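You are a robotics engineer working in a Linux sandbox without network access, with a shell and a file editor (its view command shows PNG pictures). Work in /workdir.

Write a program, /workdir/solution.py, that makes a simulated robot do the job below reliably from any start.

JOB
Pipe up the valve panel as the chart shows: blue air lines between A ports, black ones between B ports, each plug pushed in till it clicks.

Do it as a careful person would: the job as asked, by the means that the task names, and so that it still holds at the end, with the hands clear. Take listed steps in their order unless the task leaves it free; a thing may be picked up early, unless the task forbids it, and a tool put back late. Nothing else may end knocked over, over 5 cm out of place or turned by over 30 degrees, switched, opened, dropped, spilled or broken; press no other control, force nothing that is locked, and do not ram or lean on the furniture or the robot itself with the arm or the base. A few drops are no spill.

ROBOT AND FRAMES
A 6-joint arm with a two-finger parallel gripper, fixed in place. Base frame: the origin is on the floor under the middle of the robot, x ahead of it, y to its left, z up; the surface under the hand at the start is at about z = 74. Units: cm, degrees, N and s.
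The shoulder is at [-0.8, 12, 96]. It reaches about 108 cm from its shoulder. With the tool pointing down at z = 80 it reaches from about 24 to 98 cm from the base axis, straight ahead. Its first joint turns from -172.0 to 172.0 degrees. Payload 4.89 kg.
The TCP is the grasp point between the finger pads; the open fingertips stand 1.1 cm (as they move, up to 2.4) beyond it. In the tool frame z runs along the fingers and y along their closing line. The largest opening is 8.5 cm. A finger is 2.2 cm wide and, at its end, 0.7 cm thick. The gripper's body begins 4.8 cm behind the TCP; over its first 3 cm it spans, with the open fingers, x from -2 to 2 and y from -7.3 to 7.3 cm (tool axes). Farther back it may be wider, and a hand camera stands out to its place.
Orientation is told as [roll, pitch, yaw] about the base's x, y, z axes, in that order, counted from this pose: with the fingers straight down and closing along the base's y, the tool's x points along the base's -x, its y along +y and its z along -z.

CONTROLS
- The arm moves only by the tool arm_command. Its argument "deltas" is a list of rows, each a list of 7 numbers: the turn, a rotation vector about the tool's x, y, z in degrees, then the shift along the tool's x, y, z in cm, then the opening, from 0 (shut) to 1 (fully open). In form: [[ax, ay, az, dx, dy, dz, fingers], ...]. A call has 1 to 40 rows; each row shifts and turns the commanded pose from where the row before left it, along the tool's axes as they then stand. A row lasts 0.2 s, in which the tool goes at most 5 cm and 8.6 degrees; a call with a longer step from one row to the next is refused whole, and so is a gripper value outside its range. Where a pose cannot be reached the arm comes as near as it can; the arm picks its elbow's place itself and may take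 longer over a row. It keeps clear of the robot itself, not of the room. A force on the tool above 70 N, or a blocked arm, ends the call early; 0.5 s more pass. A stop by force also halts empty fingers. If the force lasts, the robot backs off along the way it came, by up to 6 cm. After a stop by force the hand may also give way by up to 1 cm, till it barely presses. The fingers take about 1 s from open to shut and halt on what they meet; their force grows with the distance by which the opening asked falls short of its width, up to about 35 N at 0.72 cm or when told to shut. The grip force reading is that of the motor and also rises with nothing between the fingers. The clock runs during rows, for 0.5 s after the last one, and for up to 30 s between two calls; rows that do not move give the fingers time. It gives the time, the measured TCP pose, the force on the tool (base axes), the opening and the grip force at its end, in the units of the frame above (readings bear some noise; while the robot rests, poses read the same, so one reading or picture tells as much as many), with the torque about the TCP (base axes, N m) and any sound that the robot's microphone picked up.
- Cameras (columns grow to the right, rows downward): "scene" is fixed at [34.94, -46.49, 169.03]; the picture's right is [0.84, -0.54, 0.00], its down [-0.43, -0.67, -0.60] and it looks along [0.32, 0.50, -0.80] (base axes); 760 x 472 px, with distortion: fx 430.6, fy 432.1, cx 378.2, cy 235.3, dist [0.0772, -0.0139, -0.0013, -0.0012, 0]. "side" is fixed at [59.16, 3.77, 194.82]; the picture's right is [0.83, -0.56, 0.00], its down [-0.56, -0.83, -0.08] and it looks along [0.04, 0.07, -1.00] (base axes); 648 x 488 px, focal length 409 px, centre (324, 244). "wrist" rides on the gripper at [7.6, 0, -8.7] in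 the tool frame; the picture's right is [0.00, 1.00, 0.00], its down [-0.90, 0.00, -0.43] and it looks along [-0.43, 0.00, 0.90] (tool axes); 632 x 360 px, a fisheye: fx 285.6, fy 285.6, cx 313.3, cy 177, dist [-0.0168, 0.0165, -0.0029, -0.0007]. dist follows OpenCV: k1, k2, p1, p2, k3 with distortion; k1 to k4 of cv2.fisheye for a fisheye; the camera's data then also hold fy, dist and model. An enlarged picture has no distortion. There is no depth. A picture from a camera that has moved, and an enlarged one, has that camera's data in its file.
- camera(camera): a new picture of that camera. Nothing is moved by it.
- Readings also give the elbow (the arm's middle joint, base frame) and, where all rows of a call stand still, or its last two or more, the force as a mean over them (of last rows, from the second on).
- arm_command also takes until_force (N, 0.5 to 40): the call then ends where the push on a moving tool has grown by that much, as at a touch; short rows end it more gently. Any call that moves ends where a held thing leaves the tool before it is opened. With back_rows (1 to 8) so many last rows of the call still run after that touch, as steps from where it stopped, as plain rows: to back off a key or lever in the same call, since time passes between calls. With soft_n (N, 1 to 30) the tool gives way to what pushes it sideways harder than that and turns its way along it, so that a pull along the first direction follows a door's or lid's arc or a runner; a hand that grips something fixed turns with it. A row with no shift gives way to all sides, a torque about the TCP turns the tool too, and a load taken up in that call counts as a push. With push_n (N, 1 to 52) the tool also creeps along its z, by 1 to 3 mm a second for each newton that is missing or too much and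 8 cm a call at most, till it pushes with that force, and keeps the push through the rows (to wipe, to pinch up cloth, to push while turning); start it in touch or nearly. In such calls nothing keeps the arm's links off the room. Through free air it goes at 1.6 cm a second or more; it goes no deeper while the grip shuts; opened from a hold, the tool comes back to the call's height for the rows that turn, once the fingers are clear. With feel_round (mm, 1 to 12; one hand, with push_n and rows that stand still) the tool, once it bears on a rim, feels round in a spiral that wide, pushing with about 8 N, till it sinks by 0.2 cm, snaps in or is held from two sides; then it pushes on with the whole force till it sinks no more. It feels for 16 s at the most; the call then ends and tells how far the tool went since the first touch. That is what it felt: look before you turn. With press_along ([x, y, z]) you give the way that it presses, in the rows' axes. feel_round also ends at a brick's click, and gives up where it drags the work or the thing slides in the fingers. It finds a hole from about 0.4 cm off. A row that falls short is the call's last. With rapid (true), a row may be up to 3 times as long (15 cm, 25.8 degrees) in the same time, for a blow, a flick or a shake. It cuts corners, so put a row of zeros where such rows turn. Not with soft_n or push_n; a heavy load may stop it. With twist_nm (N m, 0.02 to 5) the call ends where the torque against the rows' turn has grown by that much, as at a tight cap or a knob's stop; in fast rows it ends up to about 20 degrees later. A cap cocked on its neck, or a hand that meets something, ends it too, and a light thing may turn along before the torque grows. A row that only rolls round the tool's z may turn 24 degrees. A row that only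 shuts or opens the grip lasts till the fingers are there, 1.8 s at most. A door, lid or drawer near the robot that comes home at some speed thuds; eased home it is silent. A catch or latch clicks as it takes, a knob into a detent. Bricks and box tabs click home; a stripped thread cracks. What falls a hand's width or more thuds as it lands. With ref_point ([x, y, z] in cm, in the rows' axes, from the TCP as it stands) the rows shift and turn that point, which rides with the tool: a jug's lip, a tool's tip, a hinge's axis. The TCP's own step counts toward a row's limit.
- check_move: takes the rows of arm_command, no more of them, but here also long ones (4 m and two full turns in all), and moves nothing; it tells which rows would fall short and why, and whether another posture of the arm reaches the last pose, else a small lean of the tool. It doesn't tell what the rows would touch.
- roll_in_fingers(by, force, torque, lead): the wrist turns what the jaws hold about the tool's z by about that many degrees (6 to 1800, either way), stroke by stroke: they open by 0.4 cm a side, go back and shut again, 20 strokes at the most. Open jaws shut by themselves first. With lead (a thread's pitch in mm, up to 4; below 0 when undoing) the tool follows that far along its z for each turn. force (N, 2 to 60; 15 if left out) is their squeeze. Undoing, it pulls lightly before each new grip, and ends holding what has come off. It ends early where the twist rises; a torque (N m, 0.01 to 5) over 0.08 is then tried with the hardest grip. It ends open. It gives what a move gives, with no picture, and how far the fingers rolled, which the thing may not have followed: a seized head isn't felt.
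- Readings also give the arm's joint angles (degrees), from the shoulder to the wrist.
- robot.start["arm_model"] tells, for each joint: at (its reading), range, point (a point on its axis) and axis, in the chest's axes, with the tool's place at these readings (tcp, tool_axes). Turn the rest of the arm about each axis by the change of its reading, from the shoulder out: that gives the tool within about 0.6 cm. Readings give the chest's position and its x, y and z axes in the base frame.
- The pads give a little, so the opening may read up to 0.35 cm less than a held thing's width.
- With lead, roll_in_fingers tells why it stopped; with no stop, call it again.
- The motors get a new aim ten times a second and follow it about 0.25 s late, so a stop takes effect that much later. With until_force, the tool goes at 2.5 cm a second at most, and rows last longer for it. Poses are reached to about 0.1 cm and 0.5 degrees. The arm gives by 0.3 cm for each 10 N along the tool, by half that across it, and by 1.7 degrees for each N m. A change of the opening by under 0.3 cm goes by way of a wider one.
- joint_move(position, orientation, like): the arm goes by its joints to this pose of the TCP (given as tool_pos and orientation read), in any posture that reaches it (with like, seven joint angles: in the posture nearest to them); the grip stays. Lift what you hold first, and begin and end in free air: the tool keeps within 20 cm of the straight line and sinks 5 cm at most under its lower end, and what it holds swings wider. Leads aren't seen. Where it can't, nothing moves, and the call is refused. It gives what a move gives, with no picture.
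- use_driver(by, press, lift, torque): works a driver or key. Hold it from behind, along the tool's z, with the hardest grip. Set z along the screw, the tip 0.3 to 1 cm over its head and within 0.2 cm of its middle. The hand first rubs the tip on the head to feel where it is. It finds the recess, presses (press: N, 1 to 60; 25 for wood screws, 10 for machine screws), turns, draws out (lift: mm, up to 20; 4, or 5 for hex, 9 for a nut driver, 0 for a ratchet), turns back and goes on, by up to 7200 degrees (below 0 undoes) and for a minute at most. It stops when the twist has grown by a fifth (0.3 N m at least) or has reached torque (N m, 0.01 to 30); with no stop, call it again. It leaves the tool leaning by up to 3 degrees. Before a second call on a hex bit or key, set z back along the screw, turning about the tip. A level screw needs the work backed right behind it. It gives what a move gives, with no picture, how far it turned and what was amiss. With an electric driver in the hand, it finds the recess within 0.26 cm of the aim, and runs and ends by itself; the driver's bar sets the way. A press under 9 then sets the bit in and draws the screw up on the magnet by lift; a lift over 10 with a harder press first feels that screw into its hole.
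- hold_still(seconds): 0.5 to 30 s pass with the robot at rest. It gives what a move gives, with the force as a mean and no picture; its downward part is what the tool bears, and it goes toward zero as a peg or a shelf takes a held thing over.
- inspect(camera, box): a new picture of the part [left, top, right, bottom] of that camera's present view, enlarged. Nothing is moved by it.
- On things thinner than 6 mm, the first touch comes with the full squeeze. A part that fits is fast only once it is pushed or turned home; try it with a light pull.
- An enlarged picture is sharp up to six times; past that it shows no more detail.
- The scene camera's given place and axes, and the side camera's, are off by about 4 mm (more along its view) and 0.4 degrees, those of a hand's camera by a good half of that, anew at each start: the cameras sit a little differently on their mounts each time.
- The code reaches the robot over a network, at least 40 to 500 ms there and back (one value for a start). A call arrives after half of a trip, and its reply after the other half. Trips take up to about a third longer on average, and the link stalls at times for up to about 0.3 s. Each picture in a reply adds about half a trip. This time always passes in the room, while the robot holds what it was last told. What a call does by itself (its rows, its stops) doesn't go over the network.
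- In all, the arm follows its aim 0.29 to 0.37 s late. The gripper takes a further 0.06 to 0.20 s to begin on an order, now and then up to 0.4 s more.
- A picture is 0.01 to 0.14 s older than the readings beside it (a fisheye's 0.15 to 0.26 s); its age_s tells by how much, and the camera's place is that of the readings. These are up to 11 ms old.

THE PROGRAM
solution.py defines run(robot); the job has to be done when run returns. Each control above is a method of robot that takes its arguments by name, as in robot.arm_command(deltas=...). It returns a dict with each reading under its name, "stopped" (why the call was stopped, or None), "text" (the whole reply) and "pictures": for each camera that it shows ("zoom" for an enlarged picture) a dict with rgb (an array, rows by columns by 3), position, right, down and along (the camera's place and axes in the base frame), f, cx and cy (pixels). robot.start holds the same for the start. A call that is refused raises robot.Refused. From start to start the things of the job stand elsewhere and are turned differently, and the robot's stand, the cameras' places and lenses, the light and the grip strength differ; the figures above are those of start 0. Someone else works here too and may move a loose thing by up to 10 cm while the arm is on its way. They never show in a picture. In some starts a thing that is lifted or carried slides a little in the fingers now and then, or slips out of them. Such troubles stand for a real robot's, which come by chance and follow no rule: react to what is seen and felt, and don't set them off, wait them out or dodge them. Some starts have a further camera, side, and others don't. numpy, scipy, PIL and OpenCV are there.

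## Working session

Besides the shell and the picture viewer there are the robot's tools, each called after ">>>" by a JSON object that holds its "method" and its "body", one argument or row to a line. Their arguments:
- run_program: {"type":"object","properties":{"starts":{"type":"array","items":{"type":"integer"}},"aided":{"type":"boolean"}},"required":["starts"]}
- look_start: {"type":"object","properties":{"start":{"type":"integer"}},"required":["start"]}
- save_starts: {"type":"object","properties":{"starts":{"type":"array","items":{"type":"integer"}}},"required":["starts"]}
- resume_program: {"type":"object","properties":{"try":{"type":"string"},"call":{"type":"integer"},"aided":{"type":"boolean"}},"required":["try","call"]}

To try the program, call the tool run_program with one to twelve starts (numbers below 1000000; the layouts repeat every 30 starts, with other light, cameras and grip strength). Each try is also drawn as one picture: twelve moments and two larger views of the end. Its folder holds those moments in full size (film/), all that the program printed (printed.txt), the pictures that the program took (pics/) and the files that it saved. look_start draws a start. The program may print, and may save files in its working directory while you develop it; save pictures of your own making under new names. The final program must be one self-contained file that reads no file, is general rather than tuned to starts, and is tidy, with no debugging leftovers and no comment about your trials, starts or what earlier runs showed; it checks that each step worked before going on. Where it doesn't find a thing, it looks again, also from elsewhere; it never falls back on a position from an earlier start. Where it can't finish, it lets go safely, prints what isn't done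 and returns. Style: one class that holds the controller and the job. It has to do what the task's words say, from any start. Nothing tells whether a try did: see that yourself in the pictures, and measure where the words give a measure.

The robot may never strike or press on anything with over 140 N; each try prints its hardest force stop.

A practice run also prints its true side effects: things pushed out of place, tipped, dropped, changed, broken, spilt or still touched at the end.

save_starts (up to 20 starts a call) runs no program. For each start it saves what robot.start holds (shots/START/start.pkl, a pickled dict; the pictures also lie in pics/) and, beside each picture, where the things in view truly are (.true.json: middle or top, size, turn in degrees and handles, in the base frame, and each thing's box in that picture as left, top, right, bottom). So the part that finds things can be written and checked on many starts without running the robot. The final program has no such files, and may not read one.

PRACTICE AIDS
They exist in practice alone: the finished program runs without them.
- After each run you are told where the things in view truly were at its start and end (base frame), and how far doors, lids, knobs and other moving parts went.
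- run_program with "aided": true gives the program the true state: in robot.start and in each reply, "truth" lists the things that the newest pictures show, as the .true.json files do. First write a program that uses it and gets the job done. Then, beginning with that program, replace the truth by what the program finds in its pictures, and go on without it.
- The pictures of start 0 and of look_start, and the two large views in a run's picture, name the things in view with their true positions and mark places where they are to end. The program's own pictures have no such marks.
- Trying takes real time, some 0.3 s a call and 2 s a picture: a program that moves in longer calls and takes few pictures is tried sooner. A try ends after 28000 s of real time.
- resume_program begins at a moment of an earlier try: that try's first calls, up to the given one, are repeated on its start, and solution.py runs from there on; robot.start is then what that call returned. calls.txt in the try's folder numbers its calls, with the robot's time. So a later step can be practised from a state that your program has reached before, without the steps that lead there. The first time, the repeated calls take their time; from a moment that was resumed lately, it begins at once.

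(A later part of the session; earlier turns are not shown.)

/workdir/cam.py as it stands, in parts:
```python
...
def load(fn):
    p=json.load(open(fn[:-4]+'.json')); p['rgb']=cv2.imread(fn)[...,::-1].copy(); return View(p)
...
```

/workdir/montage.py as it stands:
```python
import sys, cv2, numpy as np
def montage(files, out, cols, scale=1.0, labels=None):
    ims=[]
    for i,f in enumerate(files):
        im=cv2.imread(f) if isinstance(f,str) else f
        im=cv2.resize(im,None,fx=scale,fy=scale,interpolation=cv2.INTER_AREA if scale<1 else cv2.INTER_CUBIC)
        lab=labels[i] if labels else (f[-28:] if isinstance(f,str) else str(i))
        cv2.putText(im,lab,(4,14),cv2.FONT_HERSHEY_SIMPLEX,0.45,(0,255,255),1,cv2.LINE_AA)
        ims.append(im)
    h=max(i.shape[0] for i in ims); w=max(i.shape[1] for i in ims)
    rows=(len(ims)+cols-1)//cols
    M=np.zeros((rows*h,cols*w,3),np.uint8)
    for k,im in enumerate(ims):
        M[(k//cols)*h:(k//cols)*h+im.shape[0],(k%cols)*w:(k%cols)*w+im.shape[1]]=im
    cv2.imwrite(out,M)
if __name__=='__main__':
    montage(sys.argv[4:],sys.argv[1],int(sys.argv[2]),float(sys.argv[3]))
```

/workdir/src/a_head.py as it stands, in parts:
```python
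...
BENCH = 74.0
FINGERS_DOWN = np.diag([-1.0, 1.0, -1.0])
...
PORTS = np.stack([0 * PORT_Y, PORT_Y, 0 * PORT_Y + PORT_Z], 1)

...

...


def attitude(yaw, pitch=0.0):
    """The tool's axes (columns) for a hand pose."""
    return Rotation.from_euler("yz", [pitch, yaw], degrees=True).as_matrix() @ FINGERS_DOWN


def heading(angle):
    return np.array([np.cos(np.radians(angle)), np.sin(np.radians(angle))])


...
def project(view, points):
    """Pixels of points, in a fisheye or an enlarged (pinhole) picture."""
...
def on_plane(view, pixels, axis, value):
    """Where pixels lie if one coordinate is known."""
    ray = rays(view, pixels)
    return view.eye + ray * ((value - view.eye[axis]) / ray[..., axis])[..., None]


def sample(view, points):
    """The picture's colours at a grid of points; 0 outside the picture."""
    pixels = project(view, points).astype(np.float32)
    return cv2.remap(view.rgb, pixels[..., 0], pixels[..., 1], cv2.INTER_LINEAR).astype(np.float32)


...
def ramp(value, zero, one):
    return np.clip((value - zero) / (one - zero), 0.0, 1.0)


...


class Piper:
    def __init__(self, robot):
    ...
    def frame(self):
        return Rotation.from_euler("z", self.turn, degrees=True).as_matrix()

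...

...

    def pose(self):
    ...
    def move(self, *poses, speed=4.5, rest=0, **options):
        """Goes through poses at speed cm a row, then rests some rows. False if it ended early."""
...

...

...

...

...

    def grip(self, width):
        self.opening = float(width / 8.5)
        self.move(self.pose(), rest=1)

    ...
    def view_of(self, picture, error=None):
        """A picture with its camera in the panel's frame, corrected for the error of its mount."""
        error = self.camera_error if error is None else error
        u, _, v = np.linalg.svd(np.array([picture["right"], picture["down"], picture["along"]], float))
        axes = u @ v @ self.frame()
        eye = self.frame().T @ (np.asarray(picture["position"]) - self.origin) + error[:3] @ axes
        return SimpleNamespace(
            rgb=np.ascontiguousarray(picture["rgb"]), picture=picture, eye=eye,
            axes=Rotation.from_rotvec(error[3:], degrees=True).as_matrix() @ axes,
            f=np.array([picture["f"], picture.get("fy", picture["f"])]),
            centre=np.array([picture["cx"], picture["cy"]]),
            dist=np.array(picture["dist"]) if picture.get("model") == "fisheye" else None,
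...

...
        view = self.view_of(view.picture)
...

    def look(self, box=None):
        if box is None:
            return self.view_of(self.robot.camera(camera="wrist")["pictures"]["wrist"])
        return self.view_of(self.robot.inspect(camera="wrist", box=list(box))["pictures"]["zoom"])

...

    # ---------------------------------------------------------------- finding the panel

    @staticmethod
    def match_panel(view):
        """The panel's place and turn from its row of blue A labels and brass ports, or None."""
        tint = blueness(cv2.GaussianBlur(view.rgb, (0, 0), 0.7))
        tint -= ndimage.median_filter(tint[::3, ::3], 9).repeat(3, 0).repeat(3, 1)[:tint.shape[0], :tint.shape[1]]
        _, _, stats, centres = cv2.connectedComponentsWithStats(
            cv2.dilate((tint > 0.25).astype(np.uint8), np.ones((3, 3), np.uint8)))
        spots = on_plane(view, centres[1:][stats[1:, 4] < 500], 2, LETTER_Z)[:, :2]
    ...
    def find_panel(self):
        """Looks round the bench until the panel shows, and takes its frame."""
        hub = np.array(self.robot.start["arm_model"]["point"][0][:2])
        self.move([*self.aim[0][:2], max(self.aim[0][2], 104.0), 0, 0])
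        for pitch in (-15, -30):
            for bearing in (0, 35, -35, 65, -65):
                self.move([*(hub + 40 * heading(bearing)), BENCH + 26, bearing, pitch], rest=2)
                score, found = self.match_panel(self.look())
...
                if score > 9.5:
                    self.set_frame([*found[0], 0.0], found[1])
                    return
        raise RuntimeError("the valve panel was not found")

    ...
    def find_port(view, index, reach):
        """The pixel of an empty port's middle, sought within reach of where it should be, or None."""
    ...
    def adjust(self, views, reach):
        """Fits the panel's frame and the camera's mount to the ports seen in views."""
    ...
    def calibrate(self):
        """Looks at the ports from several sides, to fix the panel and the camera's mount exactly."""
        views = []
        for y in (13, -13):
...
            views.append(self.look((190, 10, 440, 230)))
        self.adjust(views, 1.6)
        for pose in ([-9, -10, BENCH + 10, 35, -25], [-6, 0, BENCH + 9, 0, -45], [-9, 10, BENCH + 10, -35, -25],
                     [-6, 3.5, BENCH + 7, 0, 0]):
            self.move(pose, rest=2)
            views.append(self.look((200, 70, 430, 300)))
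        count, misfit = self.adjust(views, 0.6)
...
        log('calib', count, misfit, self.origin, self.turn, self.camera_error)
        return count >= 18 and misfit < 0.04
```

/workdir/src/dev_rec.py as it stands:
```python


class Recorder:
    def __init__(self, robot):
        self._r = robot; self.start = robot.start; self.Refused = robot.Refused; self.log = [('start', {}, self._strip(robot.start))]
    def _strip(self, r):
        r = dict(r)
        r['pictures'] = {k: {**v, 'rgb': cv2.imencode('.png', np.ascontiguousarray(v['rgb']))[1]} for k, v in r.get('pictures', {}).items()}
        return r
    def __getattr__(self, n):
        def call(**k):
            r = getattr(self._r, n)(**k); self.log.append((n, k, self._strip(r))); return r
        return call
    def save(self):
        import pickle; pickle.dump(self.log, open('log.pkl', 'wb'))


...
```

```bash
cd /workdir; python3 - <<'E'
s=open('src/a_head.py').read()
s=s.replace('''

def attitude(yaw''','''
# What stands on the bench, as boxes (lowest corner, highest corner): base plate, blocks, solenoids,
# the leaning chart in steps, and the wall.
FIXTURES = np.array(
    [[(0.0, -26.3, 0.0), (15.2, 26.3, 0.9)], [(0.0, -24.9, 0.0), (12.6, 24.9, 8.0)],
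     [(1.1, -13.8, 0.0), (10.6, 5.5, 10.6)], [(17.5, -21.3, 0.0), (33.5, 21.3, 0.3)]]
    + [[(17.5 + 1.4 * i, -21.3, 0.0 if i == 0 else 6.5 + 3.5 * i), (20.5 + 1.4 * i, 21.3, 10.0 + 3.5 * i)]
       for i in range(8)]
    + [[(36.0, -90.0, 0.0), (60.0, 90.0, 120.0)]]) + (0.0, 0.0, BENCH)

UPPER_ARM, FOREARM, WRIST_SIDE, WRIST_LINK, HAND_LENGTH = 42.5, 39.2, 13.3, 10.0, 24.2
TIP_AHEAD = 2.4                              # of the TCP, with the fingers nearly shut
SURVEY_BOX = (180, 0, 450, 260)


def attitude(yaw''',1)
s=s.replace('''class Stuck(Exception):
    pass


''','''def box_distance(points, boxes):
    """How far each point is from the nearest box; below 0 inside one."""
    beyond = np.maximum(boxes[:, 0] - points[..., None, :], points[..., None, :] - boxes[:, 1])
    return (np.linalg.norm(np.maximum(beyond, 0), axis=-1) + np.minimum(beyond.max(-1), 0)).min(-1)


''',1)
s=s.replace("raise Stuck(","raise RuntimeError(")
s=s.replace('''    def grip(self, width):''','''    def arm_at(self, pose):
        """The arm for a hand pose: its stretch, shoulder angle, wrist roll and balls that cover its links."""
        hub = self.frame().T @ (np.r_[self.robot.start["arm_model"]["point"][0][:2], 0.0]
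                                + self.robot.start["chest position"] - self.origin)
        axes = attitude(*pose[3:])
        outer = pose[:3] - HAND_LENGTH * axes[:, 2]
        radius = max(np.linalg.norm((outer - hub)[:2]), WRIST_SIDE + 0.1)
        bearing = np.degrees(np.arctan2(*(outer - hub)[1::-1]) - np.arcsin(WRIST_SIDE / radius))
        ahead, left = np.r_[heading(bearing), 0.0], np.r_[heading(bearing + 90), 0.0]
        link = np.cross(axes[:, 2], left)
        inner = outer - WRIST_LINK * link / np.linalg.norm(link)
        out, up = (inner - hub) @ ahead, (inner - hub)[2]
        stretch = np.hypot(out, up)
        spread = np.arccos(np.clip((UPPER_ARM ** 2 + stretch ** 2 - FOREARM ** 2) / (2 * UPPER_ARM * stretch), -1, 1))
        shoulder = np.arctan2(out, up) - spread
        elbow = hub + UPPER_ARM * (np.sin(shoulder) * ahead + (0, 0, np.cos(shoulder)))
        balls = np.concatenate([np.linspace(pose[:3] - 14 * axes[:, 2], outer, 3), np.linspace(outer, inner, 3),
                                np.linspace(inner, inner - 15 * left, 4),
                                np.linspace(inner - WRIST_SIDE * left, elbow, 6)])
        return SimpleNamespace(stretch=stretch, shoulder=np.degrees(shoulder), roll=bearing - pose[3], balls=balls)

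    def cramped(self, pose):
        arm = self.arm_at(np.asarray(pose, float))
        return arm.shoulder < -24 or arm.stretch < 19

    def clearance(self, pose, width=3.0):
        """The least gap between the fixtures and the hand or arm; below 0 also if out of reach."""
        pose = np.asarray(pose, float)
        arm = self.arm_at(pose)
        if arm.stretch > UPPER_ARM + FOREARM - 0.8 or self.cramped(pose):
            return -10.0
        half = width / 2
        hand = [(x, side * y, z, radius) for side in (-1, 1) for x, y, z, radius in (
            (-0.7, half + 0.4, 2.0, 0.45), (0.7, half + 0.4, 2.0, 0.45), (-0.3, half + 0.8, 0.7, 0.9),
            (0.3, half + 0.8, 0.7, 0.9), (0, half + 1.0, -1.5, 1.5), (0, half + 2.5, -2.8, 1.6),
            (0, 5.2, -4.5, 1.9), (0, 2.0, -5.5, 2.1), (0, 5.2, -8.5, 1.9), (-4.2, 1.0, -9.0, 2.0))]
        hand = np.array(hand + [(0, 0, -10.5, 4.2), (8.0, 0, -9.5, 2.6), (-4.2, 0, -13.0, 2.6)])
        return min((box_distance(pose[:3] + hand[:, :3] @ attitude(*pose[3:]).T, FIXTURES) - hand[:, 3]).min(),
                   box_distance(arm.balls, FIXTURES).min() - 5.5)

    def eased(self, pose):
        """The pose, leant back and pushed out as far as it takes to keep the arm off its own stand."""
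        pose = np.array(pose, float)
        for _ in range(30):
            if not self.cramped(pose):
                break
            pose += (0, 0, 0, 0, 3) if pose[4] < 24 and abs(pose[3]) < 50 else (1, 0, 0, 0, 0)
        return pose

    def travel(self, *poses, **options):
        """A move through free air, over the panel and round the chart."""
        path, last = [], self.pose()
        for pose in np.array(poses, float):
            count = int(np.linalg.norm(pose[:3] - last[:3]) // 8) + 1
            for between in np.linspace(last, pose, count + 1)[1:-1]:
                between = self.eased(between)
                for _ in range(20):
                    if self.cramped(between) or self.clearance(between, 8.5 * self.opening) > 1.5:
                        break
                    between += (-1.5, 0, 1.0 * (between[2] < BENCH + 18), 0, 0)
                path.append(between)
            path.append(pose)
            last = pose
        return self.move(*path, **options)

    def grip(self, width):''',1)
s=s.replace('''    # ---------------------------------------------------------------- finding the panel
''','''    def viewpoint(self, target, heights):
        """A pose in reach from which the survey box shows target, from as nearly above as may be."""
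        options = []
        for height in heights:
            for back in np.arange(-12, 31, 3.0):
                for inward in (0, 5, 10):
                    eye = np.array([target[0] - back, target[1] - np.sign(target[1]) * inward, BENCH + height])
                    pitch = 16.0 - np.degrees(np.arctan2(back, height))
                    pose = np.r_[eye - attitude(0, pitch) @ self.mount[0], 0, pitch]
                    options.append((abs(back - 6) + 3 * inward + 2 * (heights[0] - height), pose))
        options.sort(key=lambda option: option[0])
        return next((pose for _, pose in options if self.clearance(pose, 8.5) > 3), None)

    # ---------------------------------------------------------------- finding the panel
''',1)
s=s.replace('''        count, misfit = self.adjust(views, 0.6)
''','''        count, misfit = self.adjust(views, 0.6)
        views = [self.view_of(view.picture, tool=view.tool) for view in views]
''',1)
s=s.replace('''        views = [self.view_of(view.picture, tool=view.tool) for view in views]
''','''        mounts = [self.mount_of(view) for view in views]
        u, _, v = np.linalg.svd(np.mean([mount[1] for mount in mounts], 0))
        self.mount = np.mean([mount[0] for mount in mounts], 0), u @ v
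''',1)
s=s.replace('''            tool=self.measured(), width=self.reading["gripper_width"])
''','''            reading=self.reading)

    def mount_of(self, view):
        """The camera's corrected place and axes in the tool frame."""
        position, axes = self.measured(view.reading)
        view = self.view_of(view.picture)
        return axes.T @ (view.eye - position), view.axes @ axes
''',1)
s=s.replace('''    def measured(self):
        axes = Rotation.from_euler("xyz", self.reading["orientation"], degrees=True).as_matrix() @ FINGERS_DOWN
        return self.frame().T @ (np.array(self.reading["tool_pos"]) - self.origin), self.frame().T @ axes
''','''    def measured(self, reading=None):
        reading = reading or self.reading
        axes = Rotation.from_euler("xyz", reading["orientation"], degrees=True).as_matrix() @ FINGERS_DOWN
        return self.frame().T @ (np.array(reading["tool_pos"]) - self.origin), self.frame().T @ axes
''',1)
s=s.replace("print('match', bearing, pitch, score, found)","log('match', bearing, pitch, score, found)").replace("print(self.adjust(views, 1.6), self.origin, self.turn)","self.adjust(views, 1.6)").replace("print(count, misfit,","log('calib', count, misfit,")
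s=s.replace("self.move([*(hub + 36 * heading(bearing)), BENCH + 28,","self.move([*(hub + 40 * heading(bearing)), BENCH + 26,")
s=s.replace("self.move([-14, y, BENCH + 17, 0, -32], rest=2)","self.move(self.eased([-12, y, BENCH + 16, 0, -28]), rest=2)")
open('src/a_head.py','w').write(s)
E
cat >> src/dev_rec.py <<'E'


def log(*a):
    with open('log.txt', 'a') as f: print(*a, file=f)
E
cat > src/dev_survey.py <<'E'


def run(robot):
    np.set_printoptions(precision=2, suppress=True)
    rec = Recorder(robot)
    try:
        p = Piper(rec)
        p.find_panel(); p.calibrate()
        p.move([-12, 0, 84, 0, 0]); p.grip(0); p.move([-12, 0, 77.3, 0, 0]); p.move([-12, 0, 75.5, 0, 0], speed=0.15, until_force=3)
        log('touch', p.measured()[0], p.reading['tool_pos'], p.reading['force'])
        p.opening = 1.0
        p.move([-12, 0, 95, 0, 0])
        ok = p.travel([-2, 0, 106, 0, -42], rest=2); log(ok, p.reading['joint angles'], p.arm_at(p.pose()).shoulder); p.look((170, 50, 460, 300))
        for t in ([-12, 43], [13, 43], [-13, 15], [-13, -15], [-12, -43], [13, -43]):
            pose = p.viewpoint(t, (42, 38, 34))
            ok = p.travel(pose, rest=2)
            log(t, pose, ok, p.reading['joint angles'], p.arm_at(p.pose()).shoulder, p.arm_at(p.pose()).roll)
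            if not ok: print(pose, p.reading['text'][-300:])
            p.look(SURVEY_BOX)
    finally:
        rec.save()
E
cat src/a_head.py src/dev_rec.py src/dev_survey.py > solution.py
```

```text
(no output)
```

>>> {"method": "run_program", "body": {
  "starts": [1,4,7,11,16,22,26,21]
}}

```text
start 1: the program ran to its end; ended at 52 s after 34 calls; force stops 0; side effects: none; picture: runs/010_start1/film.png
truly, at the start (base frame, cm): blue air line middle [64.8, 47.2, 74.2]; blue air plug middle [79.5, 50.1, 74.6], turned -83.0 degrees; blue air plug middle [73.4, 45.9, 74.6], turned -83.0 degrees; black air line middle [51.0, 43.4, 74.2]; black air plug middle [65.8, 41.3, 74.6], turned -102.0 degrees; black air plug middle [58.6, 39.5, 74.6], turned -104.0 degrees; blue air line middle [61.3, 29.6, 74.2]; blue air plug middle [75.2, 35.3, 74.6], turned -73.0 degrees; blue air plug middle [70.0, 30.1, 74.6], turned -73.0 degrees; black air line middle [76.0, -18.5, 77.9]; black air plug middle [87.8, -20.4, 74.6], turned -88.0 degrees; black air plug middle [81.4, -24.2, 74.6], turned -88.0 degrees; blue air line middle [61.2, -35.8, 74.2]; blue air plug middle [76.2, -37.0, 74.6], turned -100.0 degrees; blue air plug middle [69.2, -39.3, 74.6], turned -100.0 degrees; black air line middle [66.0, -41.2, 74.2]
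truly, at the end (base frame, cm): blue air line middle [64.8, 47.2, 74.2]; blue air plug middle [79.5, 50.1, 74.6], turned -83.0 degrees; blue air plug middle [73.4, 45.9, 74.6], turned -83.0 degrees; black air line middle [51.0, 43.4, 74.2]; black air plug middle [65.8, 41.3, 74.6], turned -102.0 degrees; black air plug middle [58.6, 39.5, 74.6], turned -104.0 degrees; blue air line middle [61.3, 29.6, 74.2]; blue air plug middle [75.2, 35.3, 74.6], turned -73.0 degrees; blue air plug middle [70.0, 30.1, 74.6], turned -73.0 degrees; black air line middle [76.0, -18.5, 77.9]; black air plug middle [87.8, -20.4, 74.6], turned -88.0 degrees; black air plug middle [81.4, -24.2, 74.6], turned -88.0 degrees; blue air line middle [61.2, -35.8, 74.2]; blue air plug middle [76.2, -37.0, 74.6], turned -100.0 degrees; blue air plug middle [69.2, -39.3, 74.6], turned -100.0 degrees; black air line middle [66.0, -41.2, 74.2]

start 4: the program ran to its end; ended at 51 s after 34 calls; force stops 0; side effects: none; picture: runs/010_start4/film.png
truly, at the start (base frame, cm): blue air line middle [60.0, 42.6, 74.5]; blue air plug middle [71.8, 51.3, 74.6], turned -63.0 degrees; blue air plug middle [68.8, 45.0, 74.7], turned -64.0 degrees; black air line middle [64.8, 41.8, 74.3]; black air plug middle [79.6, 40.1, 74.6], turned -106.0 degrees; black air plug middle [72.7, 38.5, 74.6], turned -98.0 degrees; blue air line middle [50.9, 37.0, 74.2]; blue air plug middle [65.0, 32.0, 74.6], turned -115.0 degrees; blue air plug middle [57.7, 31.6, 74.6], turned -115.0 degrees; black air line middle [50.5, -29.0, 74.2]; black air plug middle [65.5, -29.0, 74.6], turned -95.0 degrees; black air plug middle [58.7, -31.8, 74.6], turned -95.0 degrees; blue air line middle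 [58.4, -35.3, 74.3]; blue air plug middle [73.4, -37.0, 74.6], turned -101.0 degrees; blue air plug middle [66.0, -39.2, 74.6], turned -104.0 degrees; black air line middle [54.6, -39.6, 74.3]
truly, at the end (base frame, cm): blue air line middle [60.0, 42.6, 74.5]; blue air plug middle [71.8, 51.3, 74.6], turned -63.0 degrees; blue air plug middle [68.8, 45.0, 74.7], turned -64.0 degrees; black air line middle [64.8, 41.8, 74.3]; black air plug middle [79.6, 40.1, 74.6], turned -106.0 degrees; black air plug middle [72.7, 38.5, 74.6], turned -98.0 degrees; blue air line middle [50.9, 37.0, 74.2]; blue air plug middle [65.0, 32.0, 74.6], turned -115.0 degrees; blue air plug middle [57.7, 31.6, 74.6], turned -115.0 degrees; black air line middle [50.5, -29.0, 74.2]; black air plug middle [65.5, -29.0, 74.6], turned -95.0 degrees; black air plug middle [58.7, -31.8, 74.6], turned -95.0 degrees; blue air line middle [58.4, -35.3, 74.3]; blue air plug middle [73.4, -37.0, 74.6], turned -101.0 degrees; blue air plug middle [66.0, -39.2, 74.6], turned -104.0 degrees; black air line middle [54.6, -39.6, 74.3]

start 7: the program ran to its end; ended at 60 s after 36 calls; force stops 0; side effects: none; picture: runs/010_start7/film.png
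truly, at the start (base frame, cm): blue air line middle [13.6, 63.5, 74.3]; blue air plug middle [14.8, 78.4, 74.6], turned -10.0 degrees; blue air plug middle [17.3, 71.3, 74.7], turned -11.0 degrees; black air line middle [20.6, 68.7, 74.2]; black air plug middle [30.0, 80.4, 74.6], turned -44.0 degrees; black air plug middle [28.0, 73.3, 74.6], turned -45.0 degrees; blue air line middle [26.4, 69.3, 74.4]; blue air plug middle [39.5, 76.6, 74.6], turned -73.0 degrees; blue air plug middle [34.3, 71.3, 74.6], turned -73.0 degrees; black air line middle [57.2, 9.0, 74.2]; black air plug middle [69.1, 18.0, 74.6], turned -59.0 degrees; black air plug middle [65.4, 11.6, 74.6], turned -59.0 degrees; blue air line middle [75.1, 23.4, 74.2]; blue air plug middle [80.0, 37.7, 74.6], turned -27.0 degrees; blue air plug middle [80.1, 30.3, 74.6], turned -27.0 degrees; black air line middle [82.3, 6.1, 74.2]
truly, at the end (base frame, cm): blue air line middle [13.6, 63.5, 74.3]; blue air plug middle [14.8, 78.4, 74.6], turned -10.0 degrees; blue air plug middle [17.3, 71.3, 74.7], turned -11.0 degrees; black air line middle [20.6, 68.7, 74.2]; black air plug middle [30.0, 80.4, 74.6], turned -44.0 degrees; black air plug middle [28.0, 73.3, 74.6], turned -45.0 degrees; blue air line middle [26.4, 69.3, 74.4]; blue air plug middle [39.5, 76.6, 74.6], turned -73.0 degrees; blue air plug middle [34.3, 71.3, 74.6], turned -73.0 degrees; black air line middle [57.2, 9.0, 74.2]; black air plug middle [69.1, 18.0, 74.6], turned -59.0 degrees; black air plug middle [65.4, 11.6, 74.6], turned -59.0 degrees; blue air line middle [75.1, 23.4, 74.2]; blue air plug middle [80.0, 37.7, 74.6], turned -27.0 degrees; blue air plug middle [80.1, 30.3, 74.6], turned -27.0 degrees; black air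 line middle [82.3, 6.1, 74.2]

start 11: the program ran to its end; ended at 58 s after 36 calls; force stops 0; side effects: none; picture: runs/010_start11/film.png
truly, at the start (base frame, cm): blue air line middle [16.6, 72.8, 74.2]; blue air plug middle [25.1, 85.2, 74.6], turned -39.0 degrees; blue air plug middle [23.6, 77.9, 74.6], turned -40.0 degrees; black air line middle [28.0, 68.8, 74.3]; black air plug middle [41.5, 75.2, 74.6], turned -71.0 degrees; black air plug middle [36.7, 69.8, 74.6], turned -70.0 degrees; blue air line middle [20.9, 64.0, 74.4]; blue air plug middle [29.3, 77.0, 74.6], turned -39.0 degrees; blue air plug middle [26.8, 69.2, 74.8], turned -31.0 degrees; black air line middle [61.4, 8.6, 74.2]; black air plug middle [70.8, 20.2, 74.6], turned -45.0 degrees; black air plug middle [68.7, 13.1, 74.6], turned -45.0 degrees; blue air line middle [68.4, 5.2, 74.3]; blue air plug middle [76.2, 18.0, 74.6], turned -38.0 degrees; blue air plug middle [75.7, 10.2, 74.7], turned -40.0 degrees; black air line middle [77.1, 11.5, 74.2]
truly, at the end (base frame, cm): blue air line middle [16.6, 72.8, 74.2]; blue air plug middle [25.1, 85.2, 74.6], turned -39.0 degrees; blue air plug middle [23.6, 77.9, 74.6], turned -40.0 degrees; black air line middle [28.0, 68.8, 74.3]; black air plug middle [41.5, 75.2, 74.6], turned -71.0 degrees; black air plug middle [36.7, 69.8, 74.6], turned -70.0 degrees; blue air line middle [20.9, 64.0, 74.4]; blue air plug middle [29.3, 77.0, 74.6], turned -39.0 degrees; blue air plug middle [26.8, 69.2, 74.8], turned -31.0 degrees; black air line middle [61.4, 8.6, 74.2]; black air plug middle [70.8, 20.2, 74.6], turned -45.0 degrees; black air plug middle [68.7, 13.1, 74.6], turned -45.0 degrees; blue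 air line middle [68.4, 5.2, 74.3]; blue air plug middle [76.2, 18.0, 74.6], turned -38.0 degrees; blue air plug middle [75.7, 10.2, 74.7], turned -40.0 degrees; black air line middle [77.1, 11.5, 74.2]

start 16: the program ran to its end; ended at 49 s after 36 calls; force stops 0; side effects: none; picture: runs/010_start16/film.png
truly, at the start (base frame, cm): blue air line middle [14.4, 77.2, 74.2]; blue air plug middle [18.8, 91.6, 74.6], turned -23.0 degrees; blue air plug middle [19.4, 84.1, 74.6], turned -22.0 degrees; black air line middle [13.3, 66.1, 74.7]; black air plug middle [24.1, 76.4, 74.6], turned 140.0 degrees; black air plug middle [19.7, 70.9, 74.6], turned 118.0 degrees; blue air line middle [21.5, 66.9, 74.2]; blue air plug middle [29.5, 79.5, 74.6], turned -38.0 degrees; blue air plug middle [28.3, 72.2, 74.6], turned -38.0 degrees; black air line middle [58.7, 17.4, 74.4]; black air plug middle [69.4, 27.8, 74.6], turned -57.0 degrees; black air plug middle [66.4, 21.3, 74.6], turned -47.0 degrees; blue air line middle [60.7, 16.2, 74.3]; blue air plug middle [74.4, 21.6, 74.6], turned -76.0 degrees; blue air plug middle [69.7, 16.4, 74.6], turned -73.0 degrees; black air line middle [73.2, 13.5, 74.2]
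truly, at the end (base frame, cm): blue air line middle [14.4, 77.2, 74.2]; blue air plug middle [18.8, 91.6, 74.6], turned -23.0 degrees; blue air plug middle [19.4, 84.1, 74.6], turned -22.0 degrees; black air line middle [13.3, 66.1, 74.7]; black air plug middle [24.1, 76.4, 74.6], turned 140.0 degrees; black air plug middle [19.7, 70.9, 74.6], turned 118.0 degrees; blue air line middle [21.5, 66.9, 74.2]; blue air plug middle [29.5, 79.5, 74.6], turned -38.0 degrees; blue air plug middle [28.3, 72.2, 74.6], turned -38.0 degrees; black air line middle [58.7, 17.4, 74.4]; black air plug middle [69.4, 27.8, 74.6], turned -57.0 degrees; black air plug middle [66.4, 21.3, 74.6], turned -47.0 degrees; blue air line middle [60.7, 16.2, 74.3]; blue air plug middle [74.4, 21.6, 74.6], turned -76.0 degrees; blue air plug middle [69.7, 16.4, 74.6], turned -73.0 degrees; black air line middle [73.2, 13.5, 74.2]

start 22: the program ran to its end; ended at 58 s after 34 calls; force stops 0; side effects: none; picture: runs/010_start22/film.png
truly, at the start (base frame, cm): blue air line middle [55.9, 45.0, 74.3]; blue air plug middle [67.5, 53.4, 74.6], turned -62.0 degrees; blue air plug middle [63.9, 49.3, 74.6], turned -52.0 degrees; black air line middle [53.5, 45.4, 74.5]; black air plug middle [68.1, 40.3, 74.6], turned -104.0 degrees; black air plug middle [59.0, 39.8, 74.7], turned -116.0 degrees; blue air line middle [48.1, 37.6, 74.4]; blue air plug middle [59.7, 28.8, 74.6], turned -138.0 degrees; blue air plug middle [54.8, 32.4, 74.6], turned -114.0 degrees; black air line middle [63.5, -32.0, 74.5]; black air plug middle [77.5, -27.6, 74.6], turned -81.0 degrees; black air plug middle [71.5, -29.6, 74.6], turned -68.0 degrees; blue air line middle [62.8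, -34.5, 74.2]; blue air plug middle [77.7, -36.2, 74.6], turned -100.0 degrees; blue air plug middle [70.5, -38.3, 74.6], turned -102.0 degrees; black air line middle [47.6, -52.3, 74.2]
truly, at the end (base frame, cm): blue air line middle [55.9, 45.0, 74.3]; blue air plug middle [67.5, 53.4, 74.6], turned -62.0 degrees; blue air plug middle [63.9, 49.3, 74.6], turned -52.0 degrees; black air line middle [53.5, 45.4, 74.5]; black air plug middle [68.1, 40.3, 74.6], turned -104.0 degrees; black air plug middle [59.0, 39.8, 74.7], turned -116.0 degrees; blue air line middle [48.1, 37.6, 74.4]; blue air plug middle [59.7, 28.8, 74.6], turned -138.0 degrees; blue air plug middle [54.8, 32.4, 74.6], turned -114.0 degrees; black air line middle [63.5, -32.0, 74.5]; black air plug middle [77.5, -27.6, 74.6], turned -81.0 degrees; black air plug middle [71.5, -29.6, 74.6], turned -68.0 degrees; blue air line middle [62.8, -34.5, 74.2]; blue air plug middle [77.7, -36.2, 74.6], turned -100.0 degrees; blue air plug middle [70.5, -38.3, 74.6], turned -102.0 degrees; black air line middle [47.6, -52.3, 74.2]

start 26: the program ran to its end; ended at 56 s after 34 calls; force stops 0; side effects: none; picture: runs/010_start26/film.png
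truly, at the start (base frame, cm): blue air line middle [55.4, 63.9, 74.4]; blue air plug middle [70.3, 61.6, 74.7], turned -101.0 degrees; blue air plug middle [62.7, 59.1, 74.7], turned -105.0 degrees; black air line middle [65.7, 59.3, 74.2]; black air plug middle [79.4, 53.5, 74.6], turned -118.0 degrees; black air plug middle [72.1, 53.5, 74.6], turned -118.0 degrees; blue air line middle [53.0, 45.7, 74.2]; blue air plug middle [67.9, 47.6, 74.6], turned -88.0 degrees; blue air plug middle [61.5, 43.9, 74.6], turned -88.0 degrees; black air line middle [71.9, -7.8, 76.4]; black air plug middle [83.8, -14.4, 74.7], turned -116.0 degrees; black air plug middle [76.3, -14.9, 74.6], turned -113.0 degrees; blue air line middle [51.0, -16.9, 74.2]; blue air plug middle [64.8, -22.8, 74.6], turned -119.0 degrees; blue air plug middle [57.4, -22.8, 74.6], turned -119.0 degrees; black air line middle [58.9, -32.2, 74.2]
truly, at the end (base frame, cm): blue air line middle [55.4, 63.9, 74.4]; blue air plug middle [70.3, 61.6, 74.7], turned -101.0 degrees; blue air plug middle [62.7, 59.1, 74.7], turned -105.0 degrees; black air line middle [65.7, 59.3, 74.2]; black air plug middle [79.4, 53.5, 74.6], turned -118.0 degrees; black air plug middle [72.1, 53.5, 74.6], turned -118.0 degrees; blue air line middle [53.0, 45.7, 74.2]; blue air plug middle [67.9, 47.6, 74.6], turned -88.0 degrees; black air line middle [71.9, -7.8, 76.4]; black air plug middle [83.8, -14.4, 74.7], turned -116.0 degrees; black air plug middle [76.3, -14.9, 74.6], turned -113.0 degrees; blue air line middle [51.0, -16.9, 74.2]; blue air plug middle [64.8, -22.8, 74.6], turned -119.0 degrees; blue air plug middle [57.4, -22.8, 74.6], turned -119.0 degrees; black air line middle [58.9, -32.2, 74.2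]; black air plug middle [73.6, -29.1, 74.6], turned -84.0 degrees

start 21: the program ran to its end; ended at 66 s after 38 calls; force stops 0; side effects: none; picture: runs/010_start21/film.png
truly, at the start (base frame, cm): blue air line middle [81.1, 5.0, 74.2]; blue air plug middle [86.8, -8.8, 74.6], turned -163.0 degrees; blue air plug middle [81.6, -3.6, 74.6], turned -163.0 degrees; black air line middle [68.9, -4.4, 74.2]; black air plug middle [78.7, -15.6, 74.6], turned -144.0 degrees; black air plug middle [72.1, -12.4, 74.6], turned -144.0 degrees; blue air line middle [63.3, -14.8, 74.2]; blue air plug middle [76.1, -22.6, 74.6], turned -126.0 degrees; blue air plug middle [68.8, -21.5, 74.6], turned -127.0 degrees; black air line middle [27.4, -61.6, 74.2]; black air plug middle [36.7, -73.3, 74.6], turned -147.0 degrees; black air plug middle [30.3, -69.6, 74.6], turned -146.0 degrees; blue air line middle [25.4, -74.2, 74.5]; blue air plug middle [39.3, -78.2, 74.6], turned -115.0 degrees; blue air plug middle [33.3, -78.8, 74.7], turned -114.0 degrees; black air line middle [25.7, -74.8, 74.3]
truly, at the end (base frame, cm): blue air line middle [81.1, 5.0, 74.2]; blue air plug middle [86.8, -8.8, 74.6], turned -163.0 degrees; blue air plug middle [81.6, -3.6, 74.6], turned -163.0 degrees; black air line middle [68.9, -4.4, 74.2]; black air plug middle [78.7, -15.6, 74.6], turned -144.0 degrees; black air plug middle [72.1, -12.4, 74.6], turned -144.0 degrees; blue air line middle [63.3, -14.8, 74.2]; blue air plug middle [76.1, -22.6, 74.6], turned -126.0 degrees; blue air plug middle [68.8, -21.5, 74.6], turned -127.0 degrees; black air line middle [27.4, -61.6, 74.2]; black air plug middle [36.7, -73.3, 74.6], turned -147.0 degrees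; black air plug middle [30.3, -69.6, 74.6], turned -146.0 degrees; blue air line middle [25.4, -74.2, 74.5]; blue air plug middle [39.3, -78.2, 74.6], turned -115.0 degrees; blue air plug middle [33.3, -78.8, 74.7], turned -114.0 degrees; black air line middle [25.7, -74.8, 74.3]
```

```bash
cd /workdir; cat runs/010_start{1,26}/log.txt; grep -h -E "calib|touch|False" runs/010_*/log.txt
```

```text
match 0 -15 12.0 (array([62.14, -0.33]), np.float64(-0.20778907014952874))
calib 30 0.0031299250272804457 [62.38 -0.03 -0.1 ] 0.07877718634656604 [ 0.02  0.19 -0.16 -0.17 -0.25  0.06]
touch [-11.95  -0.03  76.49] [50.43, -0.08, 76.39] [0.1, -0.5, 0.3]
True [-20.4, -7.1, 0.0, 129.0, 162.0, 76.3, -15.4] -6.927337223762466
[-12, 43] [-11.71  42.97 106.17   0.     7.87] True [29.9, 19.4, 0.0, 77.7, 90.3, 86.1, 29.7] 19.396435247405012 29.839235617180087
[13, 43] [ 10.96  42.97 106.63   0.     3.91] True [22.5, 47.7, 0.0, 32.5, 76.4, 88.4, 22.4] 47.895249150484055 22.425394528968905
[-13, 15] [-12.71  14.97 106.17   0.     7.87] True [1.9, -1.4, 0.0, 101.6, 92.4, 89.8, 1.9] -1.375450968413402 1.8876639653891594
[-13, -15] [-12.71 -15.03 106.17   0.     7.87] True [-33.6, -1.5, 0.0, 102.2, 94.2, 94.4, -33.4] -1.2339915227642861 -33.49743335054588
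[-12, -43] [-11.71 -43.03 106.17   0.     7.87] True [-54.0, 19.1, 0.0, 78.6, 93.2, 96.3, -53.8] 19.680182810860654 -53.856414945406755
[13, -43] [ 10.96 -43.03 106.63   0.     3.91] True [-41.4, 48.2, 0.0, 31.7, 76.8, 92.6, -41.3] 48.214440591440535 -41.432349089633
match 0 -15 12.0 (array([57.03, 15.16]), np.float64(0.14018777049303044))
calib 29 0.008394782698711419 [57.42 14.85 -0.04] 0.0035676408730660053 [-0.36  0.29  0.24 -0.16  0.06 -0.2 ]
touch [-11.92   0.07  76.44] [45.5, 14.92, 76.4] [-0.9, -0.2, -0.2]
True [2.4, -9.7, 0.0, 131.3, 163.4, 91.6, 1.9] -9.250230219629206
[-12, 43] [-11.94  43.36 106.52   0.     7.87] True [43.1, 30.8, 0.0, 61.1, 86.1, 84.8, 43.0] 30.986185436611997 43.06963491851937
[13, 43] [  8.29  43.36 107.43   0.     0.05] True [35.0, 54.6, 0.0, 19.1, 73.4, 89.9, 35.0] 54.862747643629014 35.083437398505026
[-13, 15] [-12.94  15.36 106.52   0.     7.87] True [21.2, 1.4, 0.0, 98.6, 92.8, 87.4, 21.1] 1.7519222087137079 20.9161741804662
[-13, -15] [-12.94 -14.64 106.52   0.     7.87] True [-18.6, -12.8, 0.0, 111.0, 90.7, 92.6, -18.4] -12.30881708023665 -18.262525781056976
[-12, -43] [-11.94 -42.64 106.52   0.     7.87] True [-48.5, 0.7, 0.0, 99.8, 95.4, 95.9, -48.1] 1.02592748633524 -48.10321735812704
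[13, -43] [ 13.06 -42.64 106.52   0.     7.87] True [-32.7, 32.6, 0.0, 57.6, 83.6, 94.3, -32.4] 32.637282088338 -32.74494536384058
calib 30 0.0031299250272804457 [62.38 -0.03 -0.1 ] 0.07877718634656604 [ 0.02  0.19 -0.16 -0.17 -0.25  0.06]
touch [-11.95  -0.03  76.49] [50.43, -0.08, 76.39] [0.1, -0.5, 0.3]
calib 29 0.0037907352752976895 [44.14 37.05 -0.11] 45.00161525141023 [ 0.1   0.06  0.17 -0.27 -0.   -0.08]
touch [-12.05   0.06  76.49] [35.58, 28.57, 76.38] [0.2, -0.3, 1.2]
calib 29 0.010108087254240365 [44.21 44.18 -0.02] 44.98525543639827 [ 0.05  0.09 -0.09 -0.05 -0.03  0.22]
touch [-11.91   0.06  76.43] [35.74, 35.8, 76.41] [0.3, -0.4, 0.6]
calib 29 0.006526276989395892 [ 47.72 -40.72  -0.08] -45.004920145001144 [ 0.21 -0.37  0.04 -0.01  0.02 -0.15]
touch [-12.02  -0.06  76.48] [39.18, -32.27, 76.4] [0.2, 0.2, 0.6]
calib 29 0.005676309870440604 [57.41 -0.15 -0.12] 0.03876611059758386 [-0.13 -0.04 -0.61  0.28 -0.04 -0.16]
touch [-11.95   0.11  76.51] [45.46, -0.05, 76.39] [-0.3, 0.1, 0.8]
calib 29 0.008394782698711419 [57.42 14.85 -0.04] 0.0035676408730660053 [-0.36  0.29  0.24 -0.16  0.06 -0.2 ]
touch [-11.92   0.07  76.44] [45.5, 14.92, 76.4] [-0.9, -0.2, -0.2]
calib 28 0.00750124951984755 [57.51  0.07 -0.07] 0.08392504750388453 [-0.   -0.12 -0.34  0.01  0.   -0.29]
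touch [-11.94  -0.09  76.46] [45.57, -0.03, 76.39] [1.2, -0.9, 0.1]
calib 29 0.006954878073612 [44.08 37.05 -0.12] 44.93516089622298 [ 0.13 -0.31  0.05  0.32 -0.21 -0.  ]
touch [-12.04  -0.03  76.51] [35.58, 28.53, 76.39] [0.2, 0.8, 1.9]
```

```bash
cd /workdir; cat > replay.py <<'E'
import pickle, cv2, numpy as np, importlib.util, sys, types
np.set_printoptions(precision=2, suppress=True, linewidth=170)
def unstrip(r):
    r=dict(r); r['pictures']={k:{**v,'rgb':cv2.imdecode(v['rgb'],1)} for k,v in r['pictures'].items()}; return r
def loadlog(d): return pickle.load(open(f'runs/{d}/log.pkl','rb'))
def core(*files, quiet=False):
    m=types.ModuleType('core'); src=''.join(open(f).read() for f in files); open('tmp/core_tmp.py','w').write(src)
    exec(compile(src,'tmp/core_tmp.py','exec'),m.__dict__); m.log=(lambda *a:None) if quiet else print; return m
class Fake:
    Refused=type('Refused',(Exception,),{})
    def __init__(s,d): s.log=loadlog(d); s.start=unstrip(s.log[0][2]); s.i=1
    def __getattr__(s,n):
        def call(**k):
            name,kk,r=s.log[s.i]; assert name==n,(s.i,name,n); s.i+=1; return unstrip(r)
        return call
E
cat > t5.py <<'E'
from replay import *
from scipy.optimize import least_squares
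from scipy.spatial.transform import Rotation
np.set_printoptions(precision=3)
m=core('src/a_head.py',quiet=True)
for d in (1,4,7,11,16,22,26,21):
    p=m.Piper(Fake(f'010_start{d}')); p.find_panel()
    V=[]; look=p.look
    def L(b=None): v=look(b); V.append(v); return v
    p.look=L; p.calibrate()
    S=[]
    for v in V:
        v=p.view_of(v.picture); px=[p.find_port(v,i,0.3) for i in range(12)]; k=[i for i in range(12) if px[i] is not None]
        S.append((v.picture,m.PORTS[k],np.array([px[i] for i in k])))
    for mode in (0,1):
        def mis(x):
            T=Rotation.from_euler('z',x[3],degrees=True).as_matrix(); o=[]
            for pic,P,px in S:
                v=p.view_of(pic,x[4:10]); v.f=v.f*(1+x[10]/100*mode); P=P@T.T+x[:3]
                o.append(((m.project(v,P)-px)/v.f*np.linalg.norm(P-v.eye,axis=1,keepdims=True)).ravel())
            return np.concatenate(o+[x[10:]*1e-4])
        f=least_squares(mis,np.r_[np.zeros(4),p.camera_error,0]); x=f.x
        R=p.frame(); O=p.origin+R@x[:3]
        print(d,mode,R.T@O,x[4:],'rms %.4f'%f.fun.std())
E
python3 t5.py
```

```text
1 0 [62.385 -0.115 -0.089] [ 0.013  0.202 -0.161 -0.181 -0.257  0.058  0.   ] rms 0.0049
1 1 [62.386 -0.115 -0.094] [ 0.013  0.197 -0.175 -0.176 -0.257  0.058  0.07 ] rms 0.0049
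4 0 [57.512 -0.009 -0.067] [-0.001 -0.127 -0.341  0.02   0.009 -0.3    0.   ] rms 0.0101
4 1 [57.512 -0.009 -0.073] [-0.001 -0.134 -0.353  0.024  0.009 -0.301  0.063] rms 0.0100
7 0 [57.378 -4.904 -0.128] [ 0.127 -0.332  0.05   0.339 -0.216 -0.003  0.   ] rms 0.0112
7 1 [57.379 -4.905 -0.135] [ 0.128 -0.341  0.027  0.347 -0.213 -0.003  0.117] rms 0.0112
11 0 [57.409 -5.011 -0.112] [ 0.111  0.066  0.17  -0.29   0.005 -0.088  0.   ] rms 0.0079
11 1 [57.41  -5.011 -0.118] [ 0.112  0.058  0.15  -0.282  0.007 -0.088  0.099] rms 0.0079
16 0 [62.499 -0.008 -0.015] [ 0.05   0.09  -0.096 -0.056 -0.032  0.225  0.   ] rms 0.0121
16 1 [62.499 -0.008 -0.017] [ 0.05   0.088 -0.101 -0.054 -0.032  0.225  0.025] rms 0.0121
22 0 [57.411 -0.195 -0.112] [-0.131 -0.03  -0.609  0.287 -0.041 -0.157  0.   ] rms 0.0095
22 1 [57.411 -0.195 -0.123] [-0.131 -0.042 -0.631  0.295 -0.042 -0.157  0.108] rms 0.0095
26 0 [57.422 14.847 -0.03 ] [-0.373  0.304  0.241 -0.184  0.044 -0.201  0.   ] rms 0.0144
26 1 [57.421 14.847 -0.025] [-0.374  0.31   0.257 -0.19   0.042 -0.201 -0.078] rms 0.0144
21 0 [62.537  4.958 -0.095] [ 0.225 -0.386  0.047 -0.003  0.034 -0.154  0.   ] rms 0.0092
21 1 [62.536  4.958 -0.089] [ 0.224 -0.379  0.065 -0.01   0.033 -0.154 -0.092] rms 0.0091
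```

```bash
cd /workdir; cat > src/b_map.py <<'E'

    # ---------------------------------------------------------------- mapping the bench

    def hidden(self, view):
        """The pixels in which the fixtures or the open fingers hide the bench."""
        mask = np.zeros(view.rgb.shape[:2], np.uint8)
        position, axes = self.measured(view.reading)
        half = view.reading["gripper_width"] / 2
        ahead = 1.2 + 1.3 * np.sqrt(max(1 - (half / 4.3) ** 2, 0))
        solids = [corners(box) for box in FIXTURES[:-1]]
        solids += [position + corners(np.array(box)) @ axes.T for side in (-1, 1) for box in (
            [(-1.3, side * (half - 0.2), -3.0), (1.3, side * (half + 1.9), ahead + 0.15)],
            [(-2.1, side * (half - 1.5), -6.0), (2.1, side * 8.0, ahead - 3.4)])]
        for solid in solids:
            if ((solid - view.eye) @ view.axes[2]).min() > 0.5:
                outline = np.clip(project(view, solid), -3e4, 3e4).astype(np.int32)
                cv2.fillConvexPoly(mask, cv2.convexHull(outline), 1)
        return mask

    def colours(self, view, points, step):
        """Per point: how blue, black and brass it is against the bench, and whether it is in sight."""
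        pixels = project(view, points).astype(np.float32)
        seen = cv2.remap(1 - self.hidden(view), pixels[..., 0], pixels[..., 1], cv2.INTER_NEAREST) > 0
        seen = ndimage.binary_erosion(seen, border_value=1)
        if seen.sum() < 400:
            return np.zeros(seen.shape + (4,), np.float32)
        level = np.log(sample(view, points) + 8.0)
        light, tint = level.mean(-1), level[..., 2] - level[..., :2].mean(-1)
        pale = seen & (light >= np.percentile(light[seen], 55))
        bench = seen & (light > np.median(light[pale]) - 0.4) & (np.abs(tint - np.median(tint[pale])) < 0.1)
        coarse = (level.shape[1] // 8, level.shape[0] // 8)
        blurred = [cv2.GaussianBlur(cv2.resize(layer.astype(np.float32), coarse, interpolation=cv2.INTER_AREA),
                                    (0, 0), 0.2 / step) for layer in (bench, bench * light, bench * tint)]
        usual = [(total + 1e-3 * np.median(layer[pale])) / (blurred[0] + 1e-3)
                 for total, layer in zip(blurred[1:], (light, tint))]
        light, tint = (layer - cv2.resize(mean, layer.shape[::-1]) for layer, mean in zip((light, tint), usual))
        blue, brass = ramp(tint, 0.35, 0.7), ramp(tint, -0.2, -0.45)
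        black = ramp(light, -0.4, -0.8) * ramp(tint, 0.5, 0.3) * (1 - brass)
        return np.dstack([blue, black, brass, np.ones_like(blue)]).astype(np.float32) * seen[..., None]

    def mosaic(self, views, low, high, step):
        """A plan of the bench between two corners; each point comes from the view most nearly above it."""
        x, y = np.arange(low[0], high[0], step), np.arange(low[1], high[1], step)
        points = np.dstack(np.broadcast_arrays(x[:, None], y[None, :], BENCH + 0.5))
        layers, slant = np.zeros(points.shape[:2] + (4,), np.float32), np.full(points.shape[:2], np.inf)
        for view in views:
            size = len(view.rgb)
            outline = on_plane(view, [(0, 0), (0, size), (size, 0), (size, size)], 2, BENCH + 0.5)[:, :2]
            first, last = (np.maximum((edge - low) / step, 0).astype(int) for edge in (outline.min(0), outline.max(0)))
            window = np.s_[first[0]:last[0], first[1]:last[1]]
            if min(points[window].shape[:2]) < 16:
                continue
            colours = self.colours(view, points[window], step)
            away = np.linalg.norm(points[window][..., :2] - view.eye[:2], axis=-1)
            better = (colours[..., 3] > 0) & (away < slant[window])
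            layers[window][better], slant[window][better] = colours[better], away[better]
        return SimpleNamespace(layers=layers, low=np.array(low, float), step=step)
E
python3 - <<'E'
s=open('/workdir/src/a_head.py').read()
s=s.replace('''def box_distance(''','''def corners(box):
    return np.array([(x, y, z) for x in box[:, 0] for y in box[:, 1] for z in box[:, 2]])


def box_distance(''',1)
open('/workdir/src/a_head.py','w').write(s)
E
cat > t6.py <<'E'
from replay import *
from montage import montage
import time,os
m=core('src/a_head.py','src/b_map.py',quiet=True)
def setup(d):
    fn=f'tmp/sv_{d}.pkl'
    if os.path.exists(fn):
        st=pickle.load(open(fn,'rb')); p=m.Piper.__new__(m.Piper); p.__dict__.update(st[0]); p.robot=types.SimpleNamespace(start=st[2]); return p,st[1]
    f=Fake(d); p=m.Piper(f); p.find_panel(); p.calibrate()
    V=[]
    for n,k,r in f.log[f.i:]:
        if n=='arm_command': p.reading=r
        elif n=='inspect': V.append(p.view_of(unstrip(r)['pictures']['zoom']))
    st=dict(p.__dict__); del st['robot']; pickle.dump((st,V,f.start),open(fn,'wb'))
    return p,V
def draw(M):
    L=M.layers; im=np.full(L.shape[:2]+(3,),235.,np.float32)*np.where(L[...,3:]>0,1,0.6)
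    for k,c in enumerate([(255,80,0),(0,0,0),(0,150,255)]): im=im*(1-L[...,k:k+1])+L[...,k:k+1]*np.array(c)
    return im.astype(np.uint8)
if __name__=='__main__':
    ims=[]
    for d in (1,4,7,11,16,22,26,21):
        p,V=setup(f'010_start{d}'); t=time.time()
        M=p.mosaic(V[1:],(-36,-68),(36,68),0.08); print(time.time()-t)
        ims.append(draw(M)[::-1,::-1].copy())
    montage(ims,'tmp/m.png',2,0.56)
E
python3 t6.py
```

```text
1.190782070159912
1.2962031364440918
1.3676660060882568
1.340590476989746
1.3864970207214355
1.413144588470459
1.4575517177581787
1.453582525253296
```

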